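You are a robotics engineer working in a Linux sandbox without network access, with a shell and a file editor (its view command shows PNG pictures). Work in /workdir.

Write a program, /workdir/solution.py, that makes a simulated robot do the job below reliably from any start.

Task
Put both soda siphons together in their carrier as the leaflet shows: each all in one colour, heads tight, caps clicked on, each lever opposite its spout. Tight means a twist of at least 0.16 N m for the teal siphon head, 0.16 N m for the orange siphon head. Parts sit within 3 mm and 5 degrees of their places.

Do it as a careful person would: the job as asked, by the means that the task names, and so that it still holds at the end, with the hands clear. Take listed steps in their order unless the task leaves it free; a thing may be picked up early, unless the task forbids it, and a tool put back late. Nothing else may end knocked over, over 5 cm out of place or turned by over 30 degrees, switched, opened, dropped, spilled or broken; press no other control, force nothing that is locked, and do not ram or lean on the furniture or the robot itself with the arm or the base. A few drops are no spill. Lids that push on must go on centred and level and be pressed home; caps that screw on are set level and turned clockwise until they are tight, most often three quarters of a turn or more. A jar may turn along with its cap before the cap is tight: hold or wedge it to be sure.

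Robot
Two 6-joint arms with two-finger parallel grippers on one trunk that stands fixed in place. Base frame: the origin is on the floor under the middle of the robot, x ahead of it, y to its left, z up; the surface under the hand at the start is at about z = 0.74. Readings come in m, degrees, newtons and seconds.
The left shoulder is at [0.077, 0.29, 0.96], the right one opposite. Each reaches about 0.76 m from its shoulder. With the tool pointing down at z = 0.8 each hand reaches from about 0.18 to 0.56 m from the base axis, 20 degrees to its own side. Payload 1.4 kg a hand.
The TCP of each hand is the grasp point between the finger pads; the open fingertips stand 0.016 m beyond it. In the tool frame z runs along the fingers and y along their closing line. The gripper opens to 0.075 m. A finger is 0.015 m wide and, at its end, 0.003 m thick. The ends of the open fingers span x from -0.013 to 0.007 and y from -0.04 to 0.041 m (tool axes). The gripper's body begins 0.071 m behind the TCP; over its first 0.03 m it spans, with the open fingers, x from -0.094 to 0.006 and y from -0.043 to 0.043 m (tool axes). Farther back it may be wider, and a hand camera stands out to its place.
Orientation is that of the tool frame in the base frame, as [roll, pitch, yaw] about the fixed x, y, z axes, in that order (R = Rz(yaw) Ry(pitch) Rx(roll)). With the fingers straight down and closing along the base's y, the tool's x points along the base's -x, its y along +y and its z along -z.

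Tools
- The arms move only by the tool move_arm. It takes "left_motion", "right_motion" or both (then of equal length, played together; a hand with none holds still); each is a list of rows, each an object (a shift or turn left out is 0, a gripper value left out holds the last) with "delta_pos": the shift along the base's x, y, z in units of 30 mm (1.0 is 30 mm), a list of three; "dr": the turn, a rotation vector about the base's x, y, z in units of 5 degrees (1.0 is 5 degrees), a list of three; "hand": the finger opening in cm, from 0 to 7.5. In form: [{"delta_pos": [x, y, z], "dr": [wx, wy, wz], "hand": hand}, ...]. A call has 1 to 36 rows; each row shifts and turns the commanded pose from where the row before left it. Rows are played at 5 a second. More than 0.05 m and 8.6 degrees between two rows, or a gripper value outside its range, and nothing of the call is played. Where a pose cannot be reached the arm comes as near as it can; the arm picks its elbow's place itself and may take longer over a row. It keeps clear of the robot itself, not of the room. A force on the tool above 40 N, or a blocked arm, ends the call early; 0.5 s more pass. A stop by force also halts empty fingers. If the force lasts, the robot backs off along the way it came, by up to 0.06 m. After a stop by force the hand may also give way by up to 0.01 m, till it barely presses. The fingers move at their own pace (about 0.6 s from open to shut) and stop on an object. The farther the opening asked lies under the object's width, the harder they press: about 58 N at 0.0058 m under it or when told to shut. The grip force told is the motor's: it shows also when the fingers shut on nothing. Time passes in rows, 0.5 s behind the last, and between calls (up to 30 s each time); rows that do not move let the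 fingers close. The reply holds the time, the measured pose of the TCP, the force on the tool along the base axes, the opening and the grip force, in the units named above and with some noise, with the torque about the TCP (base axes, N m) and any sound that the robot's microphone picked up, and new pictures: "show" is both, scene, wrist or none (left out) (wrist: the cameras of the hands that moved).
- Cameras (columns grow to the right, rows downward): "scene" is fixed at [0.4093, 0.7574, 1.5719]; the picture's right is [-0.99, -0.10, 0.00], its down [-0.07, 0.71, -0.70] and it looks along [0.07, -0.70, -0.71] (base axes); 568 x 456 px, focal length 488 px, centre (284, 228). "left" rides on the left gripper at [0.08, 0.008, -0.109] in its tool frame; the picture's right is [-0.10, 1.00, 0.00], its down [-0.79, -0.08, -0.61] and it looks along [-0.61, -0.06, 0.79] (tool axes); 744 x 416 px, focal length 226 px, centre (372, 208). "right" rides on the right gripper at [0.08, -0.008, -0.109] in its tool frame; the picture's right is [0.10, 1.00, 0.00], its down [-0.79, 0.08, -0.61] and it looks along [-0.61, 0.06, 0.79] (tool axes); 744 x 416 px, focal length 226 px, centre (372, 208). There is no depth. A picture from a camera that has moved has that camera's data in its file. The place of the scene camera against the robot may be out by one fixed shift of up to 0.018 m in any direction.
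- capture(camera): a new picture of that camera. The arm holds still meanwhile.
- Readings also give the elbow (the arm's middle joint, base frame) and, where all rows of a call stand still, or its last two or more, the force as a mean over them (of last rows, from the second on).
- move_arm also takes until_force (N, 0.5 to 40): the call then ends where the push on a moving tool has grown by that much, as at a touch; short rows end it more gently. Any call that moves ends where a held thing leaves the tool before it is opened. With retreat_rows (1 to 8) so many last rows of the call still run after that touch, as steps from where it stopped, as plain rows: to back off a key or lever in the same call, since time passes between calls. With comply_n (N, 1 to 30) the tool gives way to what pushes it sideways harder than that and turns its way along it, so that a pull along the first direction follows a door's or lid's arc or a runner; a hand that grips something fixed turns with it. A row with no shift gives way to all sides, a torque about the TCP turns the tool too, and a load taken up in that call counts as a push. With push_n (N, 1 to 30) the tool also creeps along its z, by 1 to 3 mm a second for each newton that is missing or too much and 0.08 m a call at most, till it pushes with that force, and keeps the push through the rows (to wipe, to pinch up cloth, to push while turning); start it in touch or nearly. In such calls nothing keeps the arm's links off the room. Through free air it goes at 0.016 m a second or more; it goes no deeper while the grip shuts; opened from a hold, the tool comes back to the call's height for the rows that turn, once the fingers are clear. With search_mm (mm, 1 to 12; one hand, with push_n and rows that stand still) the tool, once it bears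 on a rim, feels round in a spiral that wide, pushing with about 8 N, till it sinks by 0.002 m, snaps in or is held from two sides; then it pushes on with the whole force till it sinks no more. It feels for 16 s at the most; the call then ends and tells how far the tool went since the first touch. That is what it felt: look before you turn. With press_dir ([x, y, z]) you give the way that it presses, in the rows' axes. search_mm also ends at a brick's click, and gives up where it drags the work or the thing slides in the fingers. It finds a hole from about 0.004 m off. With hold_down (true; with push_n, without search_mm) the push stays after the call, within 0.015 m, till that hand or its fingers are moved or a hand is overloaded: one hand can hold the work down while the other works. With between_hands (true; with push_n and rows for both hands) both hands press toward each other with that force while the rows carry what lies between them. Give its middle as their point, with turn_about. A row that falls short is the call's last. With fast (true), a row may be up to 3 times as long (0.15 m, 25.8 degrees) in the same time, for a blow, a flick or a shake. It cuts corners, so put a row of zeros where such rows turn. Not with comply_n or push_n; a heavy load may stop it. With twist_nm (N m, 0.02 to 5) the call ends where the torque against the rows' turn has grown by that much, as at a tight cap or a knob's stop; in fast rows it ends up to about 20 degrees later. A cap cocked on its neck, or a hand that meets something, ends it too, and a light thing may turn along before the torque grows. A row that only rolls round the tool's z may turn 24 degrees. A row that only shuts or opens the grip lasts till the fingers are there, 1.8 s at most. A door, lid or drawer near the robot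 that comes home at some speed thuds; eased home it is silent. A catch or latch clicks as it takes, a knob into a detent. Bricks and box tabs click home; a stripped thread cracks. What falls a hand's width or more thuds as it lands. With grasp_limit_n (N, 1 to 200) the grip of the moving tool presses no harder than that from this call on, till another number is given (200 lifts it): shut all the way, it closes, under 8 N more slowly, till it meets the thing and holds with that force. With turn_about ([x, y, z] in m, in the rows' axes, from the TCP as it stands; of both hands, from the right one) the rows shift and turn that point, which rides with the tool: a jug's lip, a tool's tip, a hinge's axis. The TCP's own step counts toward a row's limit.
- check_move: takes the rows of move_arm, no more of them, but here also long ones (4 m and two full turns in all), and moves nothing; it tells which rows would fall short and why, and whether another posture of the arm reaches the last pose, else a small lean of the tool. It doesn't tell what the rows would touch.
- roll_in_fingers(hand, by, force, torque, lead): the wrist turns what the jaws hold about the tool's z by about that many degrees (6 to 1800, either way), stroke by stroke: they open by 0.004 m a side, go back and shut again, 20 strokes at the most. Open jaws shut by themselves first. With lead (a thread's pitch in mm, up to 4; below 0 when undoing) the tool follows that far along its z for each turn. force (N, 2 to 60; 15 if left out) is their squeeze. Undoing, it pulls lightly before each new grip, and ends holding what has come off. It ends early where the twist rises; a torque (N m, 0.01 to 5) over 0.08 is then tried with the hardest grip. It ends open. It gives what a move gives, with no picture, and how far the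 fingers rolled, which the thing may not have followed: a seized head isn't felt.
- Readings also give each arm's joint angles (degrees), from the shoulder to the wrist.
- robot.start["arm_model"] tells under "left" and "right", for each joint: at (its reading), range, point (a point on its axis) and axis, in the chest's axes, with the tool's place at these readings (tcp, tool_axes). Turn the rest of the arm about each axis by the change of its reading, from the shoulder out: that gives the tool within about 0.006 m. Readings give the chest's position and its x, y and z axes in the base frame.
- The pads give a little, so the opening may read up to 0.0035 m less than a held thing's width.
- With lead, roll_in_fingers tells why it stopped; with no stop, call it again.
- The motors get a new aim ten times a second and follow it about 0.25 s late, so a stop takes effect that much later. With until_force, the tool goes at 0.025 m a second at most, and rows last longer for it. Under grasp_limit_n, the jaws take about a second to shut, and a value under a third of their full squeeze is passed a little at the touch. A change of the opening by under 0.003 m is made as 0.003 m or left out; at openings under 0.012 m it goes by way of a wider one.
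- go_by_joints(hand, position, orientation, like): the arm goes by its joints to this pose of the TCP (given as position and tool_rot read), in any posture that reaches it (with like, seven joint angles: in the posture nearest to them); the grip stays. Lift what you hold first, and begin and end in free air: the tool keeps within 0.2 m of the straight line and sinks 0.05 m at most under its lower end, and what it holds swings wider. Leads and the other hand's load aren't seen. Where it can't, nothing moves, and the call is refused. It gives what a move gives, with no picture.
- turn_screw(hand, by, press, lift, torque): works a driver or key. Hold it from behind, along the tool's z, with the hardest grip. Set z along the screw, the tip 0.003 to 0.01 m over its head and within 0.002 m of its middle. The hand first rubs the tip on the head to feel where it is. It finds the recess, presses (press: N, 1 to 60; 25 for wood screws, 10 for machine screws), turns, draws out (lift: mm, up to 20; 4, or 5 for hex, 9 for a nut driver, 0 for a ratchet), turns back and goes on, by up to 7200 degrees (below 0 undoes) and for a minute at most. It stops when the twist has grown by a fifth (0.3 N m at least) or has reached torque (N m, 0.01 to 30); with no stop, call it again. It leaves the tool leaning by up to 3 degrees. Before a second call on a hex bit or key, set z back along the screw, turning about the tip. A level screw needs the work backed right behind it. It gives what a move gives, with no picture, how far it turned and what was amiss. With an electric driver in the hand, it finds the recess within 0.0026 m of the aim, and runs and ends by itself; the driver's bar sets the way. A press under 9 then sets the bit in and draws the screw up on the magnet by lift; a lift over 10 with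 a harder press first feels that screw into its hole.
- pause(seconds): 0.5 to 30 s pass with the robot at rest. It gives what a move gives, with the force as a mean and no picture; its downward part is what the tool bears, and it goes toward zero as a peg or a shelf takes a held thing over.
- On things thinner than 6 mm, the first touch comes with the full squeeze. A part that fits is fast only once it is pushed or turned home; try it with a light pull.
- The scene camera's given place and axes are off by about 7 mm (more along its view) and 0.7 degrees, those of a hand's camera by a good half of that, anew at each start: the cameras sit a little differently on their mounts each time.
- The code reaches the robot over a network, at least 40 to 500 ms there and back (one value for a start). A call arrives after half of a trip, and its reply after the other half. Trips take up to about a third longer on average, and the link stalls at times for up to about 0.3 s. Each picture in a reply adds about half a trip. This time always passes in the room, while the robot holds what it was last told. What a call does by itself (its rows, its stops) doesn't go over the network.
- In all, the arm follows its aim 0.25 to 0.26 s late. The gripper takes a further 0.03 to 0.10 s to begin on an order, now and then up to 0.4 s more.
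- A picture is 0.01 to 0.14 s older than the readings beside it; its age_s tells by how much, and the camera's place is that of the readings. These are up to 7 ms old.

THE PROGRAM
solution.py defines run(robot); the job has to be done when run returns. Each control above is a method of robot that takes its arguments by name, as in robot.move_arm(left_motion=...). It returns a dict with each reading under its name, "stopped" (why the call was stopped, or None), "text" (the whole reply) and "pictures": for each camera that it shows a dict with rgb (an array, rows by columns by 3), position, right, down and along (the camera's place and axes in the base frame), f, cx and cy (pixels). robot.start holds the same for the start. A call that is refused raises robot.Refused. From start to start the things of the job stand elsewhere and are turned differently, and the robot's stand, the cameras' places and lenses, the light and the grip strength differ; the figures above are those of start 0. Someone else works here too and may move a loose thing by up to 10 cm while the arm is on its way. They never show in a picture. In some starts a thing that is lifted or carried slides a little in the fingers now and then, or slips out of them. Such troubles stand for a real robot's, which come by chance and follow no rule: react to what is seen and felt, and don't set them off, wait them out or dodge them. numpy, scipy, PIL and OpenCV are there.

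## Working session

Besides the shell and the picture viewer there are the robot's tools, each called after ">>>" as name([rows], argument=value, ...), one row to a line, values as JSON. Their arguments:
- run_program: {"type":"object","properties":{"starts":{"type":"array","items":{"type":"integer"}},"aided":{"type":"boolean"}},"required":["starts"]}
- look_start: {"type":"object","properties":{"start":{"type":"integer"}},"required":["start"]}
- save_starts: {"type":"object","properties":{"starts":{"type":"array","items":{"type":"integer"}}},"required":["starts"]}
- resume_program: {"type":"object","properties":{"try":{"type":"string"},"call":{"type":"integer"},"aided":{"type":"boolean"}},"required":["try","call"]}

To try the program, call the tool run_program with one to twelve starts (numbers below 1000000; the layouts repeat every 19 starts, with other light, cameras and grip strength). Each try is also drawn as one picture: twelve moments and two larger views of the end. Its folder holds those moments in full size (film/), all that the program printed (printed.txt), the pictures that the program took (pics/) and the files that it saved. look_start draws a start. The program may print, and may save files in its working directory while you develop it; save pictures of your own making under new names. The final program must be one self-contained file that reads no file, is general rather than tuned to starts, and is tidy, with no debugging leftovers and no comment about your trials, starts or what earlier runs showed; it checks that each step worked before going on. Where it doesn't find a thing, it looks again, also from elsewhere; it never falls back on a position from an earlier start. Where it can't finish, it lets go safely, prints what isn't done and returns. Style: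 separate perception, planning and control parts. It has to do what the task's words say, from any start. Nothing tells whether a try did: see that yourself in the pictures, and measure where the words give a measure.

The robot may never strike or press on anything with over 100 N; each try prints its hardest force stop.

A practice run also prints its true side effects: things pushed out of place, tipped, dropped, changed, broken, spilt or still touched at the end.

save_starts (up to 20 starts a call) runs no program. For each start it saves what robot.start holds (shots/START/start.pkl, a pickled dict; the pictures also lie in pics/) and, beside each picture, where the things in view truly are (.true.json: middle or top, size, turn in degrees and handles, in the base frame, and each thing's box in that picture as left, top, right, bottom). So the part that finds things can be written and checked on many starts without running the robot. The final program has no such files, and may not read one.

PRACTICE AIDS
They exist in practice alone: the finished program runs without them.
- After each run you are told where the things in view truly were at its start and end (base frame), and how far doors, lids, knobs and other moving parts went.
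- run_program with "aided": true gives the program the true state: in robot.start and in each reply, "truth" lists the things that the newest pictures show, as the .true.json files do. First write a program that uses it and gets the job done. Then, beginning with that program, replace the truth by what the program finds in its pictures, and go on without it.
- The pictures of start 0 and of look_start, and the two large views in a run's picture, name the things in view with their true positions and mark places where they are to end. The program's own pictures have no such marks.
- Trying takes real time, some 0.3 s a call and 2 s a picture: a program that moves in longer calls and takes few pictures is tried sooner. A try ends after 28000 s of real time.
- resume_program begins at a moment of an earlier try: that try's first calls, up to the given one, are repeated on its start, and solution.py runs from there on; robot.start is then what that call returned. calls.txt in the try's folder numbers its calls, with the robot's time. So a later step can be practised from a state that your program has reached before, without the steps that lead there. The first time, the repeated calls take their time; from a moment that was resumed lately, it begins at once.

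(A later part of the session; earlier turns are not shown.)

```bash
cd /workdir && cat src/plan.py
```

```text
# ======================================================================================
# Planning: free space
# ======================================================================================

PARKED = np.array([0, -20, 105, 55, 0, 0]) * DEG


def balls(points, radius):
    return np.column_stack([points, np.full(len(points), radius)])


# The arm as balls (middle, radius); parts far from the fingertips are given some room to spare.
LINK_BALLS = [(joint, balls(np.linspace(a, b, 2 + int(norm(np.subtract(b, a)) / 35)) * MM, (radius + 8) * MM))
              for joint, a, b, radius in RODS]
BODY_BALLS = np.vstack([balls(thin_out(PALM.skin, 0.018), 9 * MM), balls(thin_out(CAMERA_BODY.skin, 0.009), 3 * MM)])
FINGER_SKIN = FINGERS[1].skin
FINGER_BALLS = np.vstack([balls(thin_out(FINGER_SKIN[FINGER_SKIN[:, 2] > -0.015], 0.004), 0),
                          balls(thin_out(FINGER_SKIN[FINGER_SKIN[:, 2] <= -0.015], 0.012), 3 * MM)])


def hand_balls(gap):
    finger = FINGER_BALLS + (0, gap / 2, 0, 0)
    return np.vstack([BODY_BALLS, finger, finger * (1, -1, 1, 1)])


def room_distance(points):
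    """The distance to the table and the robot's own stand."""
    x, y, z = np.moveaxis(points, -1, 0)
    stand = np.max([x - 0.17, abs(y) - 0.45, z - 0.885], 0)
    return np.min([z - TABLE, stand, np.hypot(x + 0.07, y) - 0.06], 0)


def obstacles_for(world, hand, but=()):
    """The wall and the things that a hand doesn't carry, as (shape, pose, margin)."""
    return [(WALL, shift(y=world.table_edge), 0)] + [(thing.shape, thing.T, 0.01 if thing is world.leaflet else 0)
                                                     for thing in world.known() if thing not in but and not thing.rides_on(hand)]


def clearance(hand, readings, gap, obstacles, load=None):
    """How far the arm and its load keep from everything at each of these readings, up to 4 cm."""
    on_tool = hand_balls(gap)
    if load is not None:
        on_tool = np.vstack([on_tool, balls(carry(inverse(hand.T) @ load.T, thin_out(load.shape.skin, 0.008)), 0)])
    frames, groups = hand.frames(readings), [*LINK_BALLS, (6, on_tool)]
    points = np.concatenate([carry(frames[:, joint], own[:, :3]) for joint, own in groups], 1)
    radii = np.broadcast_to(np.concatenate([own[:, 3] for _, own in groups]), points.shape[:2])
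    gaps = np.minimum(room_distance(points) - radii, 0.04)
    for shape, T, margin in obstacles:
        offsets = points - carry(T, shape.middle)
        near = np.einsum('...i,...i', offsets, offsets) < (shape.radius + margin + radii + gaps) ** 2
        if near.any():
            gaps[near] = np.minimum(gaps[near], shape.distance(carry(inverse(T), points[near])) - radii[near] - margin)
    return gaps.min(1)


def strain(readings, margin=3 * DEG):
    """How awkward postures are; infinite out of reach."""
    room = np.nan_to_num(np.minimum(readings - JOINT_LOW, JOINT_HIGH - readings), nan=0.0)
    cost = (np.maximum(1 - room / (25 * DEG), 0) ** 2).sum(-1) * 2 + (readings[..., 4] / (80 * DEG)) ** 2
    return np.where(room.min(-1) > margin, cost, np.inf)


def span(a, b):
    """About how far the hand travels between two postures."""
    return norm((b - a) * (0.55, 0.55, 0.45, 0.27, 0.22, 0.12), axis=-1)


def find_route(world, hand, goal, gap):
    """Postures that lead from the present one to the goal by free straight lines, or None."""
    obstacles, load = obstacles_for(world, hand) + world.other(hand).bodies(), world.load_of(hand)
    ends = np.array([hand.reading, goal])
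    at_ends = clearance(hand, ends, gap, obstacles, load)

    def free(a, b, ample):
        path = np.linspace(a, b, 2 + int(span(a, b) / 0.012))
        need = np.minimum((at_ends[:, None] - 2 * MM + 8 * ample * span(ends[:, None], path)).min(0), ample)
        return (clearance(hand, path, gap, obstacles, load) >= need).all()

    tools = hand.frames(ends)[:, 6]
    inward = unit((hand.foot.T[:3, 3] - tools[:, :3, 3]) * (1, 1, 0))
    nodes = np.vstack([ends, *(hand.readings_for(pose(back * inward + up * UP) @ tools)
                               for up in (0.04, 0.1, 0.18) for back in (0, 0.08, 0.18)),
                       *(ends - (0, lift * DEG, 0, 0, 0, 0) for lift in (12, 30))])
    chance, centres = np.random.default_rng(0), np.vstack([ends, (ends.mean(0) + PARKED) / 2])
    for extra, ample in ((0, 0.025), (25, 0.025), (10, 0.012)):
        nodes = np.vstack([nodes, chance.normal(np.repeat(centres, extra, 0), 18 * DEG)])
        nodes = np.vstack([ends, nodes[2:][np.isfinite(strain(nodes[2:]))]])
        lengths, checked = span(nodes[:, None], nodes) + 0.05, set()
        while True:
            distances, before = dijkstra(lengths, indices=1, return_predecessors=True)
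            if np.isinf(distances[0]):
                break
            chain = [0]
            while chain[-1] != 1:
                chain.append(before[chain[-1]])
            blocked = next((pair for pair in zip(chain, chain[1:])
                            if pair not in checked and (checked.add(pair) or not free(*nodes[list(pair)], ample))), None)
            if blocked is None:
                return nodes[chain[1:]]
            lengths[blocked] = lengths[blocked[::-1]] = np.inf
    return None


def parking_posture(world, hand):
    """A posture drawn back from the work, and turned outward as far as the wall leaves room."""
    postures = PARKED + np.outer(np.arange(25, -6, -5) * DEG * np.sign(FEET[hand.side][1]), np.eye(6)[0])
    return postures[np.argmax(clearance(hand, postures, 0.075, obstacles_for(world, hand)))]


def find_viewpoint(world, hand, points, across=None, also_clear=(), through=(), nearest=0.19, least_drop=0.0, chance=None):
    """A posture from which the hand's camera has the points in plain sight, best square to the direction `across`.

    With `chance`, a random generator, it isn't always the same one.
    """
    target, mount = points.mean(0), inverse(hand.T) @ hand.camera.T
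    bearing, drop, distance, aside = np.array(list(itertools.product(
        np.arange(-120, 121, 12) * DEG, np.array([15, 27, 40, 55, 70]) * DEG, nearest * np.array([1, 1.25, 1.6, 2.1]),
        np.array([-30, 0, 30]) * DEG))).T
    sights = np.column_stack([np.cos(bearing) * np.cos(drop), np.sin(bearing) * np.cos(drop), -np.sin(drop)])
    tools = tool_pose(target - distance[:, None] * sights, bearing + aside, 75 * DEG - drop) @ pose(-mount[:3, 3])
    readings = hand.readings_for(tools)
    costs = strain(readings) / 2 + 2 * distance / nearest + span(hand.reading, readings) + abs(aside) / 2 + drop
    costs += 12 * np.maximum(least_drop - drop, 0) + (0 if chance is None else chance.normal(0, 0.7, len(costs)))
    if across is not None:
        costs += 6 * (sights @ across) ** 2
    bodies, opaque = (obstacles_for(world, hand, but) + world.other(hand).bodies() for but in ((), through))
    for k in np.argsort(costs)[:min(300, np.isfinite(costs).sum())]:
        eye = (tools[k] @ mount)[:3, 3]
        hidden = np.any([shape.hides(carry(inverse(T), points), carry(inverse(T), eye), margin) for shape, T, margin in opaque], 0)
        if hidden.mean() < 0.3 and clearance(hand, readings[[k]], hand.gap, bodies + list(also_clear))[0] > 0.02:
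            return readings[k]
    return None


# ======================================================================================
# Planning: grasps, and places to take hold anew
# ======================================================================================

# Bands to grip, the better one first: the heights that the fingers keep between, the width, and
# the z on the pads at which the part's axis passes (all in mm).
BANDS = {'bottle': [(118, 137, 31.6, 3)], 'seal': [(7.5, 15, 27, 10)], 'tube': [(131, 142, 18, 9), (95, 126, 8, 12)],
         'head': [(38, 47, 33.2, 9), (6, 29, 41.4, 6)], 'pin': [(21, 32, 15.6, 10)], 'cap': [(4, 22, 33.6, 6)]}
SPINS, LEANS = np.arange(0, 360, 15) * DEG, np.arange(-180, 180, 7.5) * DEG
OPENING = 0.016


@functools.cache
def grasps_of(kind):
    """The ways to hold a kind of part: the tool's poses in the part's frame, the widths and what each costs."""
    shape, grasps = part_shape(kind, ''), []
    tip = np.array([(FINGER_NEAR, 0, 16), (-4.4, 0, 16), (-9.7, 0, 12), (-16, 0, 3)]) * MM
    for (rank, band), lean in itertools.product(enumerate(BANDS[kind]), LEANS):
        low, high, width, depth = np.multiply(band, MM)
        G = tool_pose((0, 0, 0), 0, lean) @ shift(MM, 0, -depth)
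        heights = carry(G, tip)[:, 2]
        G = shift(z=low - heights.min() if abs(lean) < 91 * DEG else high - heights.max()) @ G
        axis = np.outer(np.arange(low, high, MM / 2), UP)
        touch = (FINGERS[1].distance(carry(inverse(G), axis) + (0, MM, 0)) < 0).sum() * MM / 2
        spun = turn('z', SPINS[:1 if kind in ROUND else None]) @ G
        hand = np.vstack([hand_balls(width + 0.004), hand_balls(width + OPENING)[len(BODY_BALLS):]])
        gaps = (shape.distance(carry(spun, hand[:, :3])) - hand[:, 3]).min(1)
        metal = np.min([solid.distance(carry(spun, hand[:, :3])).min(1) for solid in shape.solids[1:]] + [np.ones(len(spun))], 0)
        if touch > 3.5 * MM:
            costs = 0.5 * rank + 3 * MM / touch + np.maximum(1 - metal / 0.008, 0) ** 2
            grasps += [(T, width, cost) for T, gap, cost in zip(spun, gaps, costs) if gap > 1.2 * MM]
    return [np.array(column) for column in zip(*grasps)]


@functools.cache
def pinches_of(kind):
    """Makeshift grasps, in the same form: the fingertips pinch any two spots of the skin that are about opposite."""
    shape = part_shape(kind, '')
    spots = thin_out(shape.skin, shape.radius / 12)
    normals = unit(np.column_stack([shape.distance(spots + step) - shape.distance(spots - step) for step in np.eye(3) * 1.5 * MM]))
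    chords = spots[:, None] - spots
    square = (unit(chords) * normals[:, None]).sum(2)
    square, widths = np.minimum(square, square.T), norm(chords, axis=2)
    i, j = np.nonzero((square > 0.88) & (widths > 4 * MM) & (widths < 0.062))
    i, j = np.array([i, j])[:, np.argsort(-square[i, j])]
    unlike = np.unique(np.hstack([(spots[i] + spots[j]) * 3 / shape.radius, unit(chords[i, j]) * 4]).round(), axis=0, return_index=True)[1]
    i, j = i[unlike], j[unlike]
    middles, leans = (spots[i] + spots[j]) / 2, np.arange(0, 360, 5) * DEG
    frames = np.array([along(middle, spot) for middle, spot in zip(middles, spots[i])]) @ turn('x', math.pi / 2)
    costs = 10 * (1 - square[i, j]) + norm(middles - shape.solids[0].skin.mean(0), axis=1) / shape.radius
    grasps = frames[:, None] @ turn('y', leans) @ shift(MM, 0, -0.011)
    return grasps.reshape(-1, 4, 4), np.repeat(widths[i, j], len(leans)), np.repeat(costs, len(leans))


def free_spots(world, part):
    """Places on the table, within easy reach, with room for a part and a hand around it."""
    spots = np.array(list(itertools.product(np.arange(0.3, 0.53, 0.025), np.arange(max(-0.5, world.table_edge + 0.12), 0.45, 0.025),
                                             [TABLE + 0.01])))
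    room = np.min([thing.shape.distance(carry(inverse(thing.T), spots)) for thing in world.known() if thing is not part], 0)
    chosen = []
    for k in np.argsort(-np.minimum(room, 0.12) + 0.01 * abs(spots[:, 1])):
        if room[k] > part.shape.radius / 2 + 0.035 and all(norm(spots[k] - other) > 0.07 for other in chosen):
            chosen.append(spots[k])
    return chosen[:12]


def table_poses(world, part):
    """For each free spot and way to rest there, the poses of the part that look alike."""
    rests = []
    for lean, spins in RESTS[part.kind]:
        if lean == 0 or lean < 180 and (part.kind in ('head', 'tube') or part.upset and part.T[2, 2] < 0.5):
            yaws = SPINS[:1] if lean == 0 and part.kind in ROUND else SPINS[::2]
            rests += [turn('z', yaw) @ resting(part.shape, lean, spin) for spin in spins or [0] for yaw in yaws]
    return [shift(*spot[:2]) @ rest @ alike(part) for spot in free_spots(world, part) for rest in rests]


def alike(part):
    return turn('z', SPINS[:None if part.kind in ROUND else 1])


class Leg:
    """One hand at one place of a part: the part's pose, the tool's pose on it, and the width there."""

    def __init__(self, hand, place, grasp, width, rise, at_goal=False, makeshift=False):
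        self.hand, self.place, self.grasp, self.width, self.rise = hand, place, grasp, width, rise
        self.at_goal, self.makeshift = at_goal, makeshift

    @property
    def tool(self):
        return self.place @ self.grasp

    def crowding(self, world, part, also_clear):
        """A cost for how near the hand comes to things on its way down and up."""
        readings = self.hand.readings_for(shift(z=np.linspace(0.004, self.rise, 5)) @ self.tool)
        obstacles = [*obstacles_for(world, self.hand, [part]), *also_clear, (part.shape, self.place, -MM if self.makeshift else -3 * MM)]
        room = min(clearance(self.hand, readings, self.width + OPENING, obstacles))
        return 3 * max(1 - room / 0.008, 0) ** 2 if room > 0.002 else math.inf


def awkwardness(hand, tools, rises):
    """The mean strain at tool poses and so high above them."""
    costs = strain(hand.readings_for(tools))
    near = np.isfinite(costs)
    costs[near] += strain(hand.readings_for(shift(z=np.broadcast_to(rises, len(tools))[near]) @ tools[near]))
    return costs / 2


def makeshift_leg(world, part, also_clear=(), rise=0.045):
    """Any way to get hold of a part that lies too awkwardly for a proper grasp, or None."""
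    grasps, widths, costs = pinches_of(part.kind)
    ups = (part.T[2] @ grasps)[:, None]
    skin = hand_balls(0.0)[::3]
    lowest = (ups[..., :3] @ skin[:, :3].T - skin[:, 3]).min(2)[:, 0] + ups[:, 0, 3]
    fit = np.nonzero((ups[:, 0, 2] < 0) & (lowest > TABLE))[0]
    hands, options = list(world.hands.values()), []
    totals = np.array([awkwardness(hand, part.T @ grasps[fit], rise) + costs[fit] + 3 * ups[fit, 0, 1] ** 2 for hand in hands])
    for side, k in np.array(np.unravel_index(np.argsort(totals, None), totals.shape)).T[:min(4000, np.isfinite(totals).sum())]:
        leg = Leg(hands[side], part.T, grasps[fit[k]], widths[fit[k]], rise, makeshift=True)
        if part.shape.distance(carry(leg.grasp, hand_balls(leg.width + 3 * MM)[:, :3])).min() > 0:
            options.append((totals[side, k] + leg.crowding(world, part, also_clear), leg))
            if totals[side, k] > min(cost for cost, _ in options):
                break
    cost, leg = min(options, key=lambda option: option[0], default=(math.inf, None))
    return leg if cost < math.inf else None


class Transfer:
    """The ways to bring a part from where it is (station 0) to its goal (station 1), perhaps by stations on the table."""
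    REGRASP = 4.0

    def __init__(self, world, part, goals, rises, tables=(), also_clear=()):
        self.world, self.part, self.hands, self.also_clear = world, part, list(world.hands.values()), list(also_clear)
        self.grasps, self.widths, grasp_costs = grasps_of(part.kind)
        self.held = None
        if part.parent in self.hands:
            self.grasps = np.concatenate([self.grasps, [inverse(part.T) @ part.parent.T]])
            self.widths, grasp_costs = np.append(self.widths, part.parent.gap), np.append(grasp_costs, 0)
            self.held = 2 * (len(self.grasps) - 1) + self.hands.index(part.parent)
        stations = [(part.T @ alike(part))[:None if self.held is None else 0], goals, *tables]
        self.places, self.stations = np.concatenate(stations), np.repeat(range(len(stations)), [len(own) for own in stations])
        self.rises = np.append(rises, np.full(len(tables), 0.045))[self.stations]

        ups = self.places[:, 2, :3]
        slant, pitch = ups @ self.grasps[:, :3, 1].T, ups @ self.grasps[:, :3, 2].T
        camera_low = self.places[:, 2, 3:] + ups @ carry(self.grasps, (0.09, 0, -0.102)).T
        level = (abs(slant) < np.where(abs(ups[:, 2:]) < 0.5, 0.75, 0.2)) | (np.arange(len(self.grasps)) >= len(grasps_of(part.kind)[0]))
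        place, grasp = np.nonzero(level & (pitch < 0.1) & (camera_low > TABLE + 0.005))
        costs = grasp_costs[grasp] / 2 + 5 * slant[place, grasp] ** 2 + 0.4 * (1 + pitch[place, grasp])
        batches = [(place[batch], grasp[batch]) for batch in np.array_split(np.arange(len(place)), 1 + len(place) // 20000)]
        costs = np.column_stack([costs + np.concatenate([awkwardness(hand, self.places[p] @ self.grasps[g], self.rises[p]) for p, g in batches])
                                 for hand in self.hands])
        edge, side = np.nonzero(np.isfinite(costs))
        self.place, self.hold, self.cost = place[edge], 2 * grasp[edge] + side, costs[edge, side]
        self.station, self.checked = self.stations[self.place], np.zeros(len(edge), bool)

    def leg(self, edge):
        place, (grasp, side) = self.place[edge], divmod(self.hold[edge], 2)
        return Leg(self.hands[side], self.places[place], self.grasps[grasp], self.widths[grasp], self.rises[place], self.station[edge] == 1)

    def check(self, edge):
        self.cost[edge] += self.leg(edge).crowding(self.world, self.part, self.also_clear)
        self.checked[edge] = True

    def easiest_take(self):
        """What it costs at least to get hold of the part where it is."""
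        edges = np.nonzero(self.station == 0)[0]
        while np.isfinite(self.cost[edges]).any():
            edge = edges[self.cost[edges].argmin()]
            if self.checked[edge]:
                return self.cost[edge]
            self.check(edge)
        return math.inf

    def best_leg(self):
        """What to do next on the cheapest way: where to take the part, or where to put it if it is held."""
        while True:
            left = np.full(self.stations.max() + 2, np.inf)
            left[1] = 0
            for _ in range(4):
                putting, onward = self.cost + left[self.station], np.full(2 * len(self.grasps), np.inf)
                np.minimum.at(onward, self.hold, putting)
                taking = np.where(self.hold == self.held, np.inf, self.cost + onward[self.hold] + self.REGRASP)
                np.minimum.at(left, self.station, taking)
            chain, options = [], np.nonzero(self.station == 0 if self.held is None else self.hold == self.held)[0]
            holding = self.held is not None
            while not (chain and self.station[chain[-1]] == 1):
                totals = (self.cost + left[self.station] if holding else taking)[options]
                if not np.isfinite(totals).any() or len(chain) > 10:
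                    return None
                chain.append(options[totals.argmin()])
                if not self.checked[chain[-1]]:
                    ranked = options[np.argsort(totals)[:np.isfinite(totals).sum()]]
                    for edge in ranked[~self.checked[ranked]][:6]:
                        self.check(edge)
                    break
                options = np.nonzero(self.station == self.station[chain[-1]] if holding else self.hold == self.hold[chain[-1]])[0]
                holding = not holding
            else:
                self.chain, self.total = chain, sum(self.cost[chain])
                return self.leg(chain[0])


def next_leg(world, part, goals, rises):
    """The next leg of a part's way; straight to the goal unless that is too awkward."""
    direct = Transfer(world, part, goals, rises)
    if direct.held is None and direct.easiest_take() == math.inf:
        return None
    leg = direct.best_leg()
    if leg is not None and direct.total < Transfer.REGRASP + 2:
        return leg
    return Transfer(world, part, goals, rises, table_poses(world, part)).best_leg()


# ======================================================================================
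# Planning: turning a head on its bottle
# ======================================================================================

class Sweep:
    """A hand that grips a head from the side, just above its spout, and swings about its axis between two bearings."""
    LEAN, LOWEST, OPEN = 75 * DEG, 0.041, 0.047

    def __init__(self, head, hand, first=0.0, last=0.0):
        self.head, self.hand, self.first, self.last = head, hand, first, last

    def tool(self, bearing, lift=0.0):
        grasp = tool_pose((0, 0, 0), 0, self.LEAN) @ shift(MM, 0, -0.009)
        height = self.LOWEST + lift - carry(grasp, (FINGER_NEAR * MM, 0, 0.016))[2]
        return pose(self.head.T[:3, 3]) @ turn('z', bearing) @ shift(z=height) @ grasp

    def bearing(self):
        return heading(self.hand.T[:2, 2])


def find_sweep(world, head):
    """The widest easy swing that either hand can make about a head, or None."""
    bearings, options = np.arange(110, -111, -5) * DEG, []
    for hand in world.hands.values():
        sweep = Sweep(head, hand)
        readings = hand.readings_for(sweep.tool(bearings, -0.004))
        costs = np.maximum(strain(readings), strain(hand.readings_for(sweep.tool(bearings, 0.035))))
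        reached = np.isfinite(costs)
        if reached.any():
            room = clearance(hand, readings[reached], Sweep.OPEN, obstacles_for(world, hand, [head]))
            costs[reached] += np.where(room > 0.012, 0, np.inf)
        for first, steps in itertools.product(range(len(bearings)), range(6, 25)):
            if first + steps < len(bearings):
                worst = costs[first:first + steps + 1].max()
                options.append((steps / 24 - 0.2 * worst - 1.5 * max(worst - 0.8, 0), hand, bearings[first], bearings[first + steps]))
    worth, *sweep = max(options, key=lambda option: option[0])
    return Sweep(head, *sweep) if np.isfinite(worth) else None
```

```bash
cd /workdir && cat src/world.py
```

```text
# ======================================================================================
# Perception: the joint estimate
# ======================================================================================

class Belief:
    """Small corrections x to all frames and to the arms' readings, with their joint covariance P."""

    def __init__(self):
        self.x, self.P = np.zeros(0), np.zeros((0, 0))

    def add(self, spreads, means=0.0):
        slot = slice(len(self.x), len(self.x) + len(spreads))
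        self.x, self.P = np.append(self.x, np.zeros(len(spreads)) + means), np.pad(self.P, (0, len(spreads)))
        self.P[slot, slot] = np.diag(np.square(spreads))
        return slot

    def weigh(self, prior, J, info, pull):
        """One Gauss-Newton step from `prior` with evidence on J x. Returns the covariance that would follow."""
        PJ = self.P @ J.T
        gain = np.linalg.solve((np.eye(len(J)) + info @ J @ PJ).T, PJ.T).T
        self.x = prior + gain @ (pull + info @ J @ (self.x - prior))
        P = self.P - gain @ info @ PJ.T
        return (P + P.T) / 2

    def observe(self, J, miss, spread):
        info = np.diag(1 / np.square(spread))
        self.P = self.weigh(self.x, J, info, info @ miss)

    def rewrite(self, slot, rows):
        """The corrections in a slot become the given mix of all the old ones."""
        self.P[slot] = rows @ self.P
        self.P[:, slot] = self.P @ rows.T


def six(shifts, turns):
    return np.r_[np.broadcast_to(shifts, 3), np.broadcast_to(turns, 3)]


class Frame:
    """A pose that is known only roughly, and rides on a parent frame or on the base."""

    def __init__(self, belief, local=np.eye(4), spread=np.zeros(6), parent=None):
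        self.belief, self.local, self.parent = belief, local, parent
        self.slot = belief.add(spread)

    @property
    def T(self):
        own = self.local @ displacement(self.belief.x[self.slot])
        return own if self.parent is None else self.parent.T @ own

    def jacobian(self):
        """The frame's twist in the base frame for each unit of the belief's corrections."""
        J = np.zeros((6, len(self.belief.x))) if self.parent is None else self.parent.jacobian()
        J[:, self.slot] += adjoint(self.T)
        return J

    def against(self, other, point):
        """The same for a point of this frame, less that of another frame."""
        return adjoint(pose(-point)) @ (self.jacobian() - (0 if other is None else other.jacobian()))

    def doubt(self, other, point):
        """The spread of the frame's pose against another frame, along the base's axes."""
        J = self.against(other, point)
        return np.sqrt(abs(((J @ self.belief.P) * J).sum(1)))

    def put(self, T, parent=None):
        """Gives the frame a new mean pose and parent; what is known of its error stays."""
        self.parent, self.local = parent, T if parent is None else inverse(parent.T) @ T
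        self.belief.x[self.slot] = 0

    def take_over(self, frame, parent=None):
        """Takes a frame's present pose and error, and from now on rides on `parent`."""
        J = frame.against(parent, np.zeros(3))
        self.put(frame.T, parent)
        self.belief.rewrite(self.slot, adjoint(inverse(self.T)) @ J)

    def rides_on(self, other):
        return self.parent is not None and (self.parent is other or self.parent.rides_on(other))


class Thing(Frame):
    """A part or fixture. Its play is how it can shift and turn unseen: along the base's axes, or a holding tool's."""
    SLIDES, LOOSE, SNUG = six((MM, MM, 0), (0, 0, 1.5 * DEG)), six(MM, 2 * DEG), six((0.2 * MM, 0.2 * MM, 0.05 * MM), 0.1 * DEG)
    IN_GRIP = six((MM, 0.15 * MM, MM), (0.5 * DEG, 2 * DEG, 0.5 * DEG))

    def __init__(self, belief, kind, colour):
        super().__init__(belief)
        self.kind, self.colour, self.shape = kind, colour, part_shape(kind, colour)
        self.name, self.play = f'{colour} {kind}', self.SLIDES
        self.found = False  # its pose is known
        self.missed = False  # the last good look didn't show it there
        self.upset = False  # it may rest in an unusual way

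    @property
    def middle(self):
        return carry(self.T, self.shape.middle)

    def attach(self, parent, play):
        """From now on the thing rides on another frame, or on the base."""
        self.take_over(self, parent)
        self.play = play

    def reset(self, T, spread, play, parent=None, camera=None):
        """Starts afresh with the thing at T. If a camera saw it there on the table, it shares that camera's error."""
        self.put(T, parent)
        J = np.zeros((6, len(self.belief.x)))
        if camera is not None:
            ray, seen = T[:3, 3] - camera.T[:3, 3], camera.against(None, T[:3, 3])
            J[:3], J[5] = seen[:3] - np.outer(ray / min(ray[2], -0.3 * norm(ray)), seen[2]), seen[5]
            J[2] = 0
        self.belief.rewrite(self.slot, adjoint(pose(R=T[:3, :3].T)) @ J)
        self.loosen(spread)
        self.found, self.missed, self.play = True, False, play

    def loosen(self, spread, pivot=None):
        """Adds to the error, along the axes of the pose `pivot` and about its origin."""
        A = adjoint(inverse(self.T) @ (pose(self.middle) if pivot is None else pivot))
        A[5] *= self.kind not in ROUND
        self.belief.P[self.slot, self.slot] += (A * np.square(spread)) @ A.T

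    def shake(self, amount=1.0):
        """Allows for so much of its play."""
        self.loosen(amount * self.play, self.parent.T if isinstance(self.parent, Hand) else None)

    def supports(self):
        """The things under this one, from the top down."""
        return [self.parent, *self.parent.supports()] if isinstance(self.parent, Thing) else []

    def expect(self, T, spread, frame=None):
        """Takes as evidence that the thing lies at T, a pose that rides on `frame`."""
        self.belief.observe(self.against(frame, T[:3, 3]), mismatch(self.T, T), spread)


class Hand(Frame):
    """Where a tool truly is: the readings, with offsets, give and backlash in the joints, and some wobble."""
    WOBBLE, BACKLASH = six(0.5 * MM, 0.1 * DEG), 0.15 * DEG
    # For each joint: a fixed offset, give under the arm's weight, slack taken up by weight, and by the last move.
    TYPICAL = np.array([[0, 0, 0, 0, 0, 0], [0, .05, .1, .2, .3, 0], [0, 0, 0, 0, .08, .16], [-.14, -.06, -.02, -.02, -.06, -.06]]) * DEG
    SPREADS = np.array([[1, 1, 1.5, 2.5, 2.5, 2.5], [0, .03, .08, .2, .3, 0], [0, 0, 0, .1, .05, .05], [.05] * 6]) * DEG
    JOINT_SIGNS = {'left': (-1, 1, 1, 1, 1, 1), 'right': (1, 1, 1, 1, -1, -1)}

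    def __init__(self, belief, side, reply):
        self.side, self.name = side, f'{side} hand'
        self.foot = Frame(belief, pose(FEET[side]), six(8 * MM, DEG))
        self.errors = belief.add(self.SPREADS.ravel(), self.TYPICAL.ravel())
        self.belief, self.parent, self.slot = belief, self.foot, belief.add(self.WOBBLE)
        self.gap, self.last_way = reply[f'{side}_finger_gap'], np.zeros(6)
        self.take(self.joints_in(reply))
        read = pose(FEET[side]) @ forward(self.reading)
        self.camera = Frame(belief, inverse(read) @ camera_pose(reply['pictures'][side]), six((3 * MM, 3 * MM, 5 * MM), 0.4 * DEG), self)
        self.fingers = [Finger(self, sign) for sign in FINGERS]
        belief.observe(self.against(None, read[:3, 3])[:3], np.zeros(3), np.full(3, 8 * MM))

    def joints_in(self, reply):
        """The joint readings, refined by the reading of the tool's pose."""
        q = (np.delete(reply[f'{self.side}_joint angles'], 2) - (0, 0, 0, 0, 90, 0)) * self.JOINT_SIGNS[self.side] * DEG
        R = Rotation.from_euler('xyz', reply[f'{self.side}_tool_rot'], degrees=True).as_matrix()
        T, frames = pose(np.subtract(reply[f'{self.side}_position'], FEET[self.side]), R), joint_frames(q)
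        weights = six(DEG / MM, 1)
        J = joint_twists(frames, T[:3, 3]) * weights[:, None]
        return q + np.linalg.solve(J.T @ J + np.eye(6), J.T @ (weights * mismatch(frames[6], T)))

    def causes_at(self, q):
        torques = weight_torques(q)
        return np.array([np.ones(6), torques, np.tanh(torques / 0.05), self.last_way])

    def take(self, reading):
        self.reading, self.causes = reading, self.causes_at(reading)

    def offsets(self, causes):
        return (causes * self.belief.x[self.errors].reshape(4, 6)).sum(0)

    def follow(self, reply, path=None):
        """Takes in new readings, after a move along `path` or after holding still."""
        self.gap, reading = reply[f'{self.side}_finger_gap'], self.joints_in(reply)
        travel = abs(reading - self.reading).max()
        if path is None and travel < 0.15 * DEG:
            return
        q = self.reading
        for later in [] if path is None else path:
            later = np.where(abs(later - reading) > DEG, later, q)
            self.last_way, q = np.clip(self.last_way + (later - q) / self.BACKLASH, -1, 1), later
        self.last_way = np.clip(self.last_way + (reading - q) / self.BACKLASH, -1, 1)
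        self.take(reading)
        self.forget_wobble(0.96 * math.exp(-travel / (8 * DEG)))

    def forget_wobble(self, kept, size=1.0):
        self.belief.x[self.slot] *= kept
        self.belief.rewrite(self.slot, kept * np.eye(len(self.belief.x))[self.slot])
        self.belief.P[self.slot, self.slot] += (1 - kept ** 2) * np.diag((size * self.WOBBLE) ** 2)

    @property
    def joints(self):
        return self.reading + self.offsets(self.causes)

    @property
    def local(self):
        return forward(self.joints)

    def frames(self, readings):
        """The true frames of the joints and the tool at other readings."""
        return self.foot.T @ joint_frames(readings + self.offsets(self.causes))

    def readings_for(self, tools):
        """The readings at which the tool truly is at these poses, or NaN."""
        return joints_for(inverse(self.foot.T) @ tools @ displacement(-self.belief.x[self.slot])) - self.offsets(self.causes)

    def jacobian(self):
        J = super().jacobian()
        J[:, self.errors] += np.tile(joint_twists(self.frames(self.reading), np.zeros(3)), 4) * self.causes.ravel()
        return J

    def bodies(self, reading=None):
        """The arm's own (shape, pose, margin), as it may hide things or be in the way."""
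        frames = self.frames(self.reading if reading is None else reading)
        T = frames[6] @ displacement(self.belief.x[self.slot])
        return ([(shape, T @ shift(y=sign * self.gap / 2), 1.5 * MM) for sign, shape in FINGERS.items()]
                + [(PALM, T, 3 * MM), (CAMERA_BODY, T, 3 * MM)] + [(shape, frames[joint], 8 * MM) for joint, shape in LINKS])


class Finger:
    """An empty finger, whose outline tells how the camera sits on the hand."""

    def __init__(self, hand, sign):
        self.hand, self.sign, self.shape, self.jacobian = hand, sign, FINGERS[sign], hand.jacobian

    @property
    def T(self):
        return self.hand.T @ shift(y=self.sign * self.hand.gap / 2)


class Sighting:
    """What one view tells of one thing."""
    POINT_NOISE, EDGE_BIAS, SHAPE_ERROR = 0.3, 0.2, six(0.12 * MM, 0.15 * DEG)

    def __init__(self, view, thing):
        self.view, self.thing = view, thing
        self.outline = outline = Outline(view, thing.shape, thing.T)
        if isinstance(thing, Finger) and len(outline):
            backdrop = sample(view.light, outline.across(np.array([10.0])))[:, 0]
            outline.keep(outline.rim & (outline.local[:, 2] > -0.044) & (backdrop > 110))

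    def seek(self, P, narrowing):
        """Looks for the outline as far off as it may be. Returns the widest reach, in pixels."""
        outline, T = self.outline, self.thing.T
        outline.pixels = self.view.project(carry(T, outline.local))[0]
        self.J = self.thing.jacobian() - self.view.camera.jacobian()
        slopes = outline.slopes(self.view, T)[1]
        spreads = np.sqrt(abs(((slopes @ (self.J @ P @ self.J.T)) * slopes).sum(1)))
        self.reach = np.clip(np.minimum(3 * spreads + 1, 18) * narrowing, 1.8, None)
        self.offsets, self.clear = outline.seek_edge(self.view, self.reach)
        wide = (self.reach > 5) & ~np.isin(outline.colours, GREYS)
        if wide.any():
            offsets, clear = outline.seek_colour(self.view, self.reach)
            self.offsets[wide], self.clear[wide] = offsets[wide], clear[wide]
        return self.reach.max()

    def evidence(self, sharpness):
        """Information on the thing's twist against the camera, and the pull on it, less what may be bias."""
        T = self.thing.T
        moved, slopes = self.outline.slopes(self.view, T)
        self.misses = self.offsets - moved
        weights = self.clear / (1 + (self.misses * sharpness / self.reach) ** 2) ** 2
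        weights *= min(1, self.outline.spacing / 4) / (self.POINT_NOISE * np.maximum(1, self.reach / 3)) ** 2
        A = np.column_stack([slopes, self.outline.rim])
        bias = np.diag([0] * 6 + [self.EDGE_BIAS])
        bias[:6, :6] = adjoint(pose(carry(T, self.outline.local.mean(0)))) * self.SHAPE_ERROR
        info, pull = A.T @ (A * weights[:, None]), A.T @ (weights * self.misses)
        lessen = np.linalg.inv(np.eye(7) + info @ bias @ bias.T)
        return (lessen @ info)[:6, :6], (lessen @ pull)[:6]

    def judge(self):
        """How long the visible rim is, and how much of it has the right colour inside and an edge on it."""
        outline = self.outline
        main = outline.rim & (outline.colours != 'steel')
        self.length = main.sum() * outline.spacing
        inside = outline.within(self.view, np.array([-3.5, -1.5, 0.5])).max(1) > 0.4
        self.coloured = inside[main].mean() if main.any() else 0
        depths = self.view.project(carry(self.thing.T, outline.local))[1]
        self.edged = ((self.clear > 0.1) & (abs(self.misses) < 0.6 + 0.3 * MM * self.view.f / depths))[main].mean() if main.any() else 0
        self.telling = self.length > 45
        self.agrees = self.coloured > 0.55 and self.edged > 0.3


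class World:
    """All that is believed about the things and the hands, and the latest views of them."""
    MEMORY = 14

    def __init__(self, reply):
        self.belief = belief = Belief()
        self.hands = {side: Hand(belief, side, reply) for side in FEET}
        self.cameras = {side: hand.camera for side, hand in self.hands.items()}
        self.cameras['scene'] = Frame(belief, camera_pose(reply['pictures']['scene']), six(14 * MM, 0.6 * DEG))
        self.balances = {name: grey_balance(reply['pictures'][name]) for name in self.cameras}
        self.table_edge = -0.47  # the y of the table's right edge, behind which stands a wall; near till it is seen
        self.views, self.spare_frames = [], [Frame(belief) for _ in range(self.MEMORY)]
        self.leaflet, self.carrier, self.stand = (Thing(belief, *pair) for pair in
                                                  (('leaflet', 'paper'), ('carrier', 'wood'), ('stand', 'brown')))
        self.bottles, self.heads, self.caps = ([Thing(belief, kind, colour) for colour in ('teal', 'orange')]
                                               for kind in ('bottle', 'head', 'cap'))
        self.seals, self.pins, self.tubes = ([Thing(belief, *pair) for _ in range(2)] for pair in
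                                             (('seal', 'red'), ('pin', 'brass'), ('tube', 'white')))
        self.things = [self.leaflet, self.carrier, *self.bottles, self.stand, *self.tubes, *self.heads, *self.caps,
                       *self.seals, *self.pins]

    def known(self):
        return [thing for thing in self.things if thing.found and all(support.found for support in thing.supports())]

    def other(self, hand):
        return next(other for other in self.hands.values() if other is not hand)

    def load_of(self, hand):
        return next((thing for thing in self.known() if thing.parent is hand), None)

    def view_of(self, name, picture):
        return View(name, picture, self.cameras[name], self.balances[name])

    def robot_bodies(self, view):
        if view.robot_cover is not None:
            return view.robot_bodies
        return [body for side, hand in self.hands.items() for body in hand.bodies()
                if side != view.name or body[0] in (PALM, *FINGERS.values())]

    def remember(self, view):
        """Notes with a view where the camera and the robot were, so that it can be searched later."""
        frame = self.spare_frames.pop() if self.spare_frames else self.views.pop(0).camera
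        frame.take_over(view.camera)
        view.camera, view.T, view.robot_bodies = frame, frame.T, self.robot_bodies(view)
        view.robot_cover = np.zeros(view.size[::-1], np.uint8)
        for shape, T, _ in view.robot_bodies:
            view.paint(view.robot_cover, shape.solids, T)
        self.views.append(view)

    def sightings(self, view, things):
        sightings = [Sighting(view, thing) for thing in things]
        bodies = [(thing.shape, thing.T, MM) for thing in self.known()] + self.robot_bodies(view)
        if any(isinstance(thing, Finger) for thing in things):
            bodies = [(shape, T, 0) for shape, T, _ in bodies]
        drop_hidden(view, [sighting.outline for sighting in sightings], bodies)
        return [sighting for sighting in sightings if len(sighting.outline) > 5]

    def fit(self, view, things, prior=None):
        """Moves the belief till the outlines of the things lie on the picture's edges."""
        belief = self.belief
        prior = belief.x.copy() if prior is None else prior
        narrowing, reach, sightings = 1.0, math.inf, []
        while reach > 1.8:
            view.T = view.camera.T
            if reach > 4:
                sightings = self.sightings(view, things)
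            if not sightings:
                return {}
            reach = max(sighting.seek(belief.P, narrowing) for sighting in sightings)
            narrowing *= 0.55
            J = np.vstack([sighting.J for sighting in sightings])
            for sharpness in (1.5, 2.5, 3):
                infos, pulls = zip(*(sighting.evidence(sharpness) for sighting in sightings))
                P = belief.weigh(prior, J, block_diag(*infos), np.concatenate(pulls))
                view.T = view.camera.T
        belief.P = P
        for sighting in sightings:
            sighting.judge()
        return {sighting.thing: sighting for sighting in sightings}

    def aim(self, view, things):
        """Fits a camera whose direction is still rough: first tries turns of it for the best overlap of colours."""
        prior = self.belief.x.copy()
        steps = np.arange(-10, 10.1, 1.25) * DEG
        turns = np.array(list(itertools.product(steps, steps, steps[::4] * 0.8)))
        scores = np.zeros(len(turns))
        view.T = view.camera.T
        for thing in things:
            points = carry(thing.T, thing.shape.skin[::len(thing.shape.skin) // 60])
            seen = carry(pose(R=Rotation.from_rotvec(-turns).as_matrix()) @ inverse(view.T), points)
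            pixels = view.centre + view.f * seen[..., :2] / np.maximum(seen[..., 2:], 1e-3)
            blurred = cv2.GaussianBlur(view.masks[thing.colour], (0, 0), 2)
            scores += (sample(blurred, pixels) / 255 * view.shows(pixels, seen[..., 2])).sum(1) * (thing.colour not in GREYS)
        best = turns[np.argmax(scores - 0.03 * (norm(turns, axis=1) / DEG) ** 2)]
        info = np.eye(3) / (0.3 * DEG) ** 2
        self.belief.weigh(prior, view.camera.jacobian()[3:], info, info @ view.T[:3, :3] @ best)
        return self.fit(view, things, prior)

    def track(self, view):
        """Fits a view. A thing that fits badly may have shifted; one that isn't there is left out and marked as missed."""
        belief = self.belief
        things = [thing for thing in self.known() if thing is not self.leaflet]
        fit = self.aim if view.camera.doubt(self.cameras['scene'], view.T[:3, 3])[3:].max() > DEG else self.fit
        x, P = belief.x.copy(), belief.P.copy()

        def attempt(shifted, absent):
            belief.x, belief.P = x.copy(), P.copy()
            for thing in shifted:
                thing.shake(5)
            return fit(view, [thing for thing in things if thing not in absent])

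        first = attempt([], [])
        doubtful = [thing for thing, sighting in first.items() if sighting.telling and sighting.edged < 0.65]
        second = attempt(doubtful, []) if doubtful else {}
        shifted = [thing for thing in doubtful if thing in second and second[thing].edged > max(first[thing].edged + 0.2, 0.55)]
        best = {thing: second[thing] if thing in shifted else first[thing] for thing in first}
        absent = [thing for thing, sighting in best.items() if not sighting.agrees]
        for thing, sighting in best.items():
            if sighting.telling:
                thing.missed = not sighting.agrees if thing.parent is None else sighting.coloured < 0.45
        return attempt(shifted, absent) if doubtful or absent else first
```

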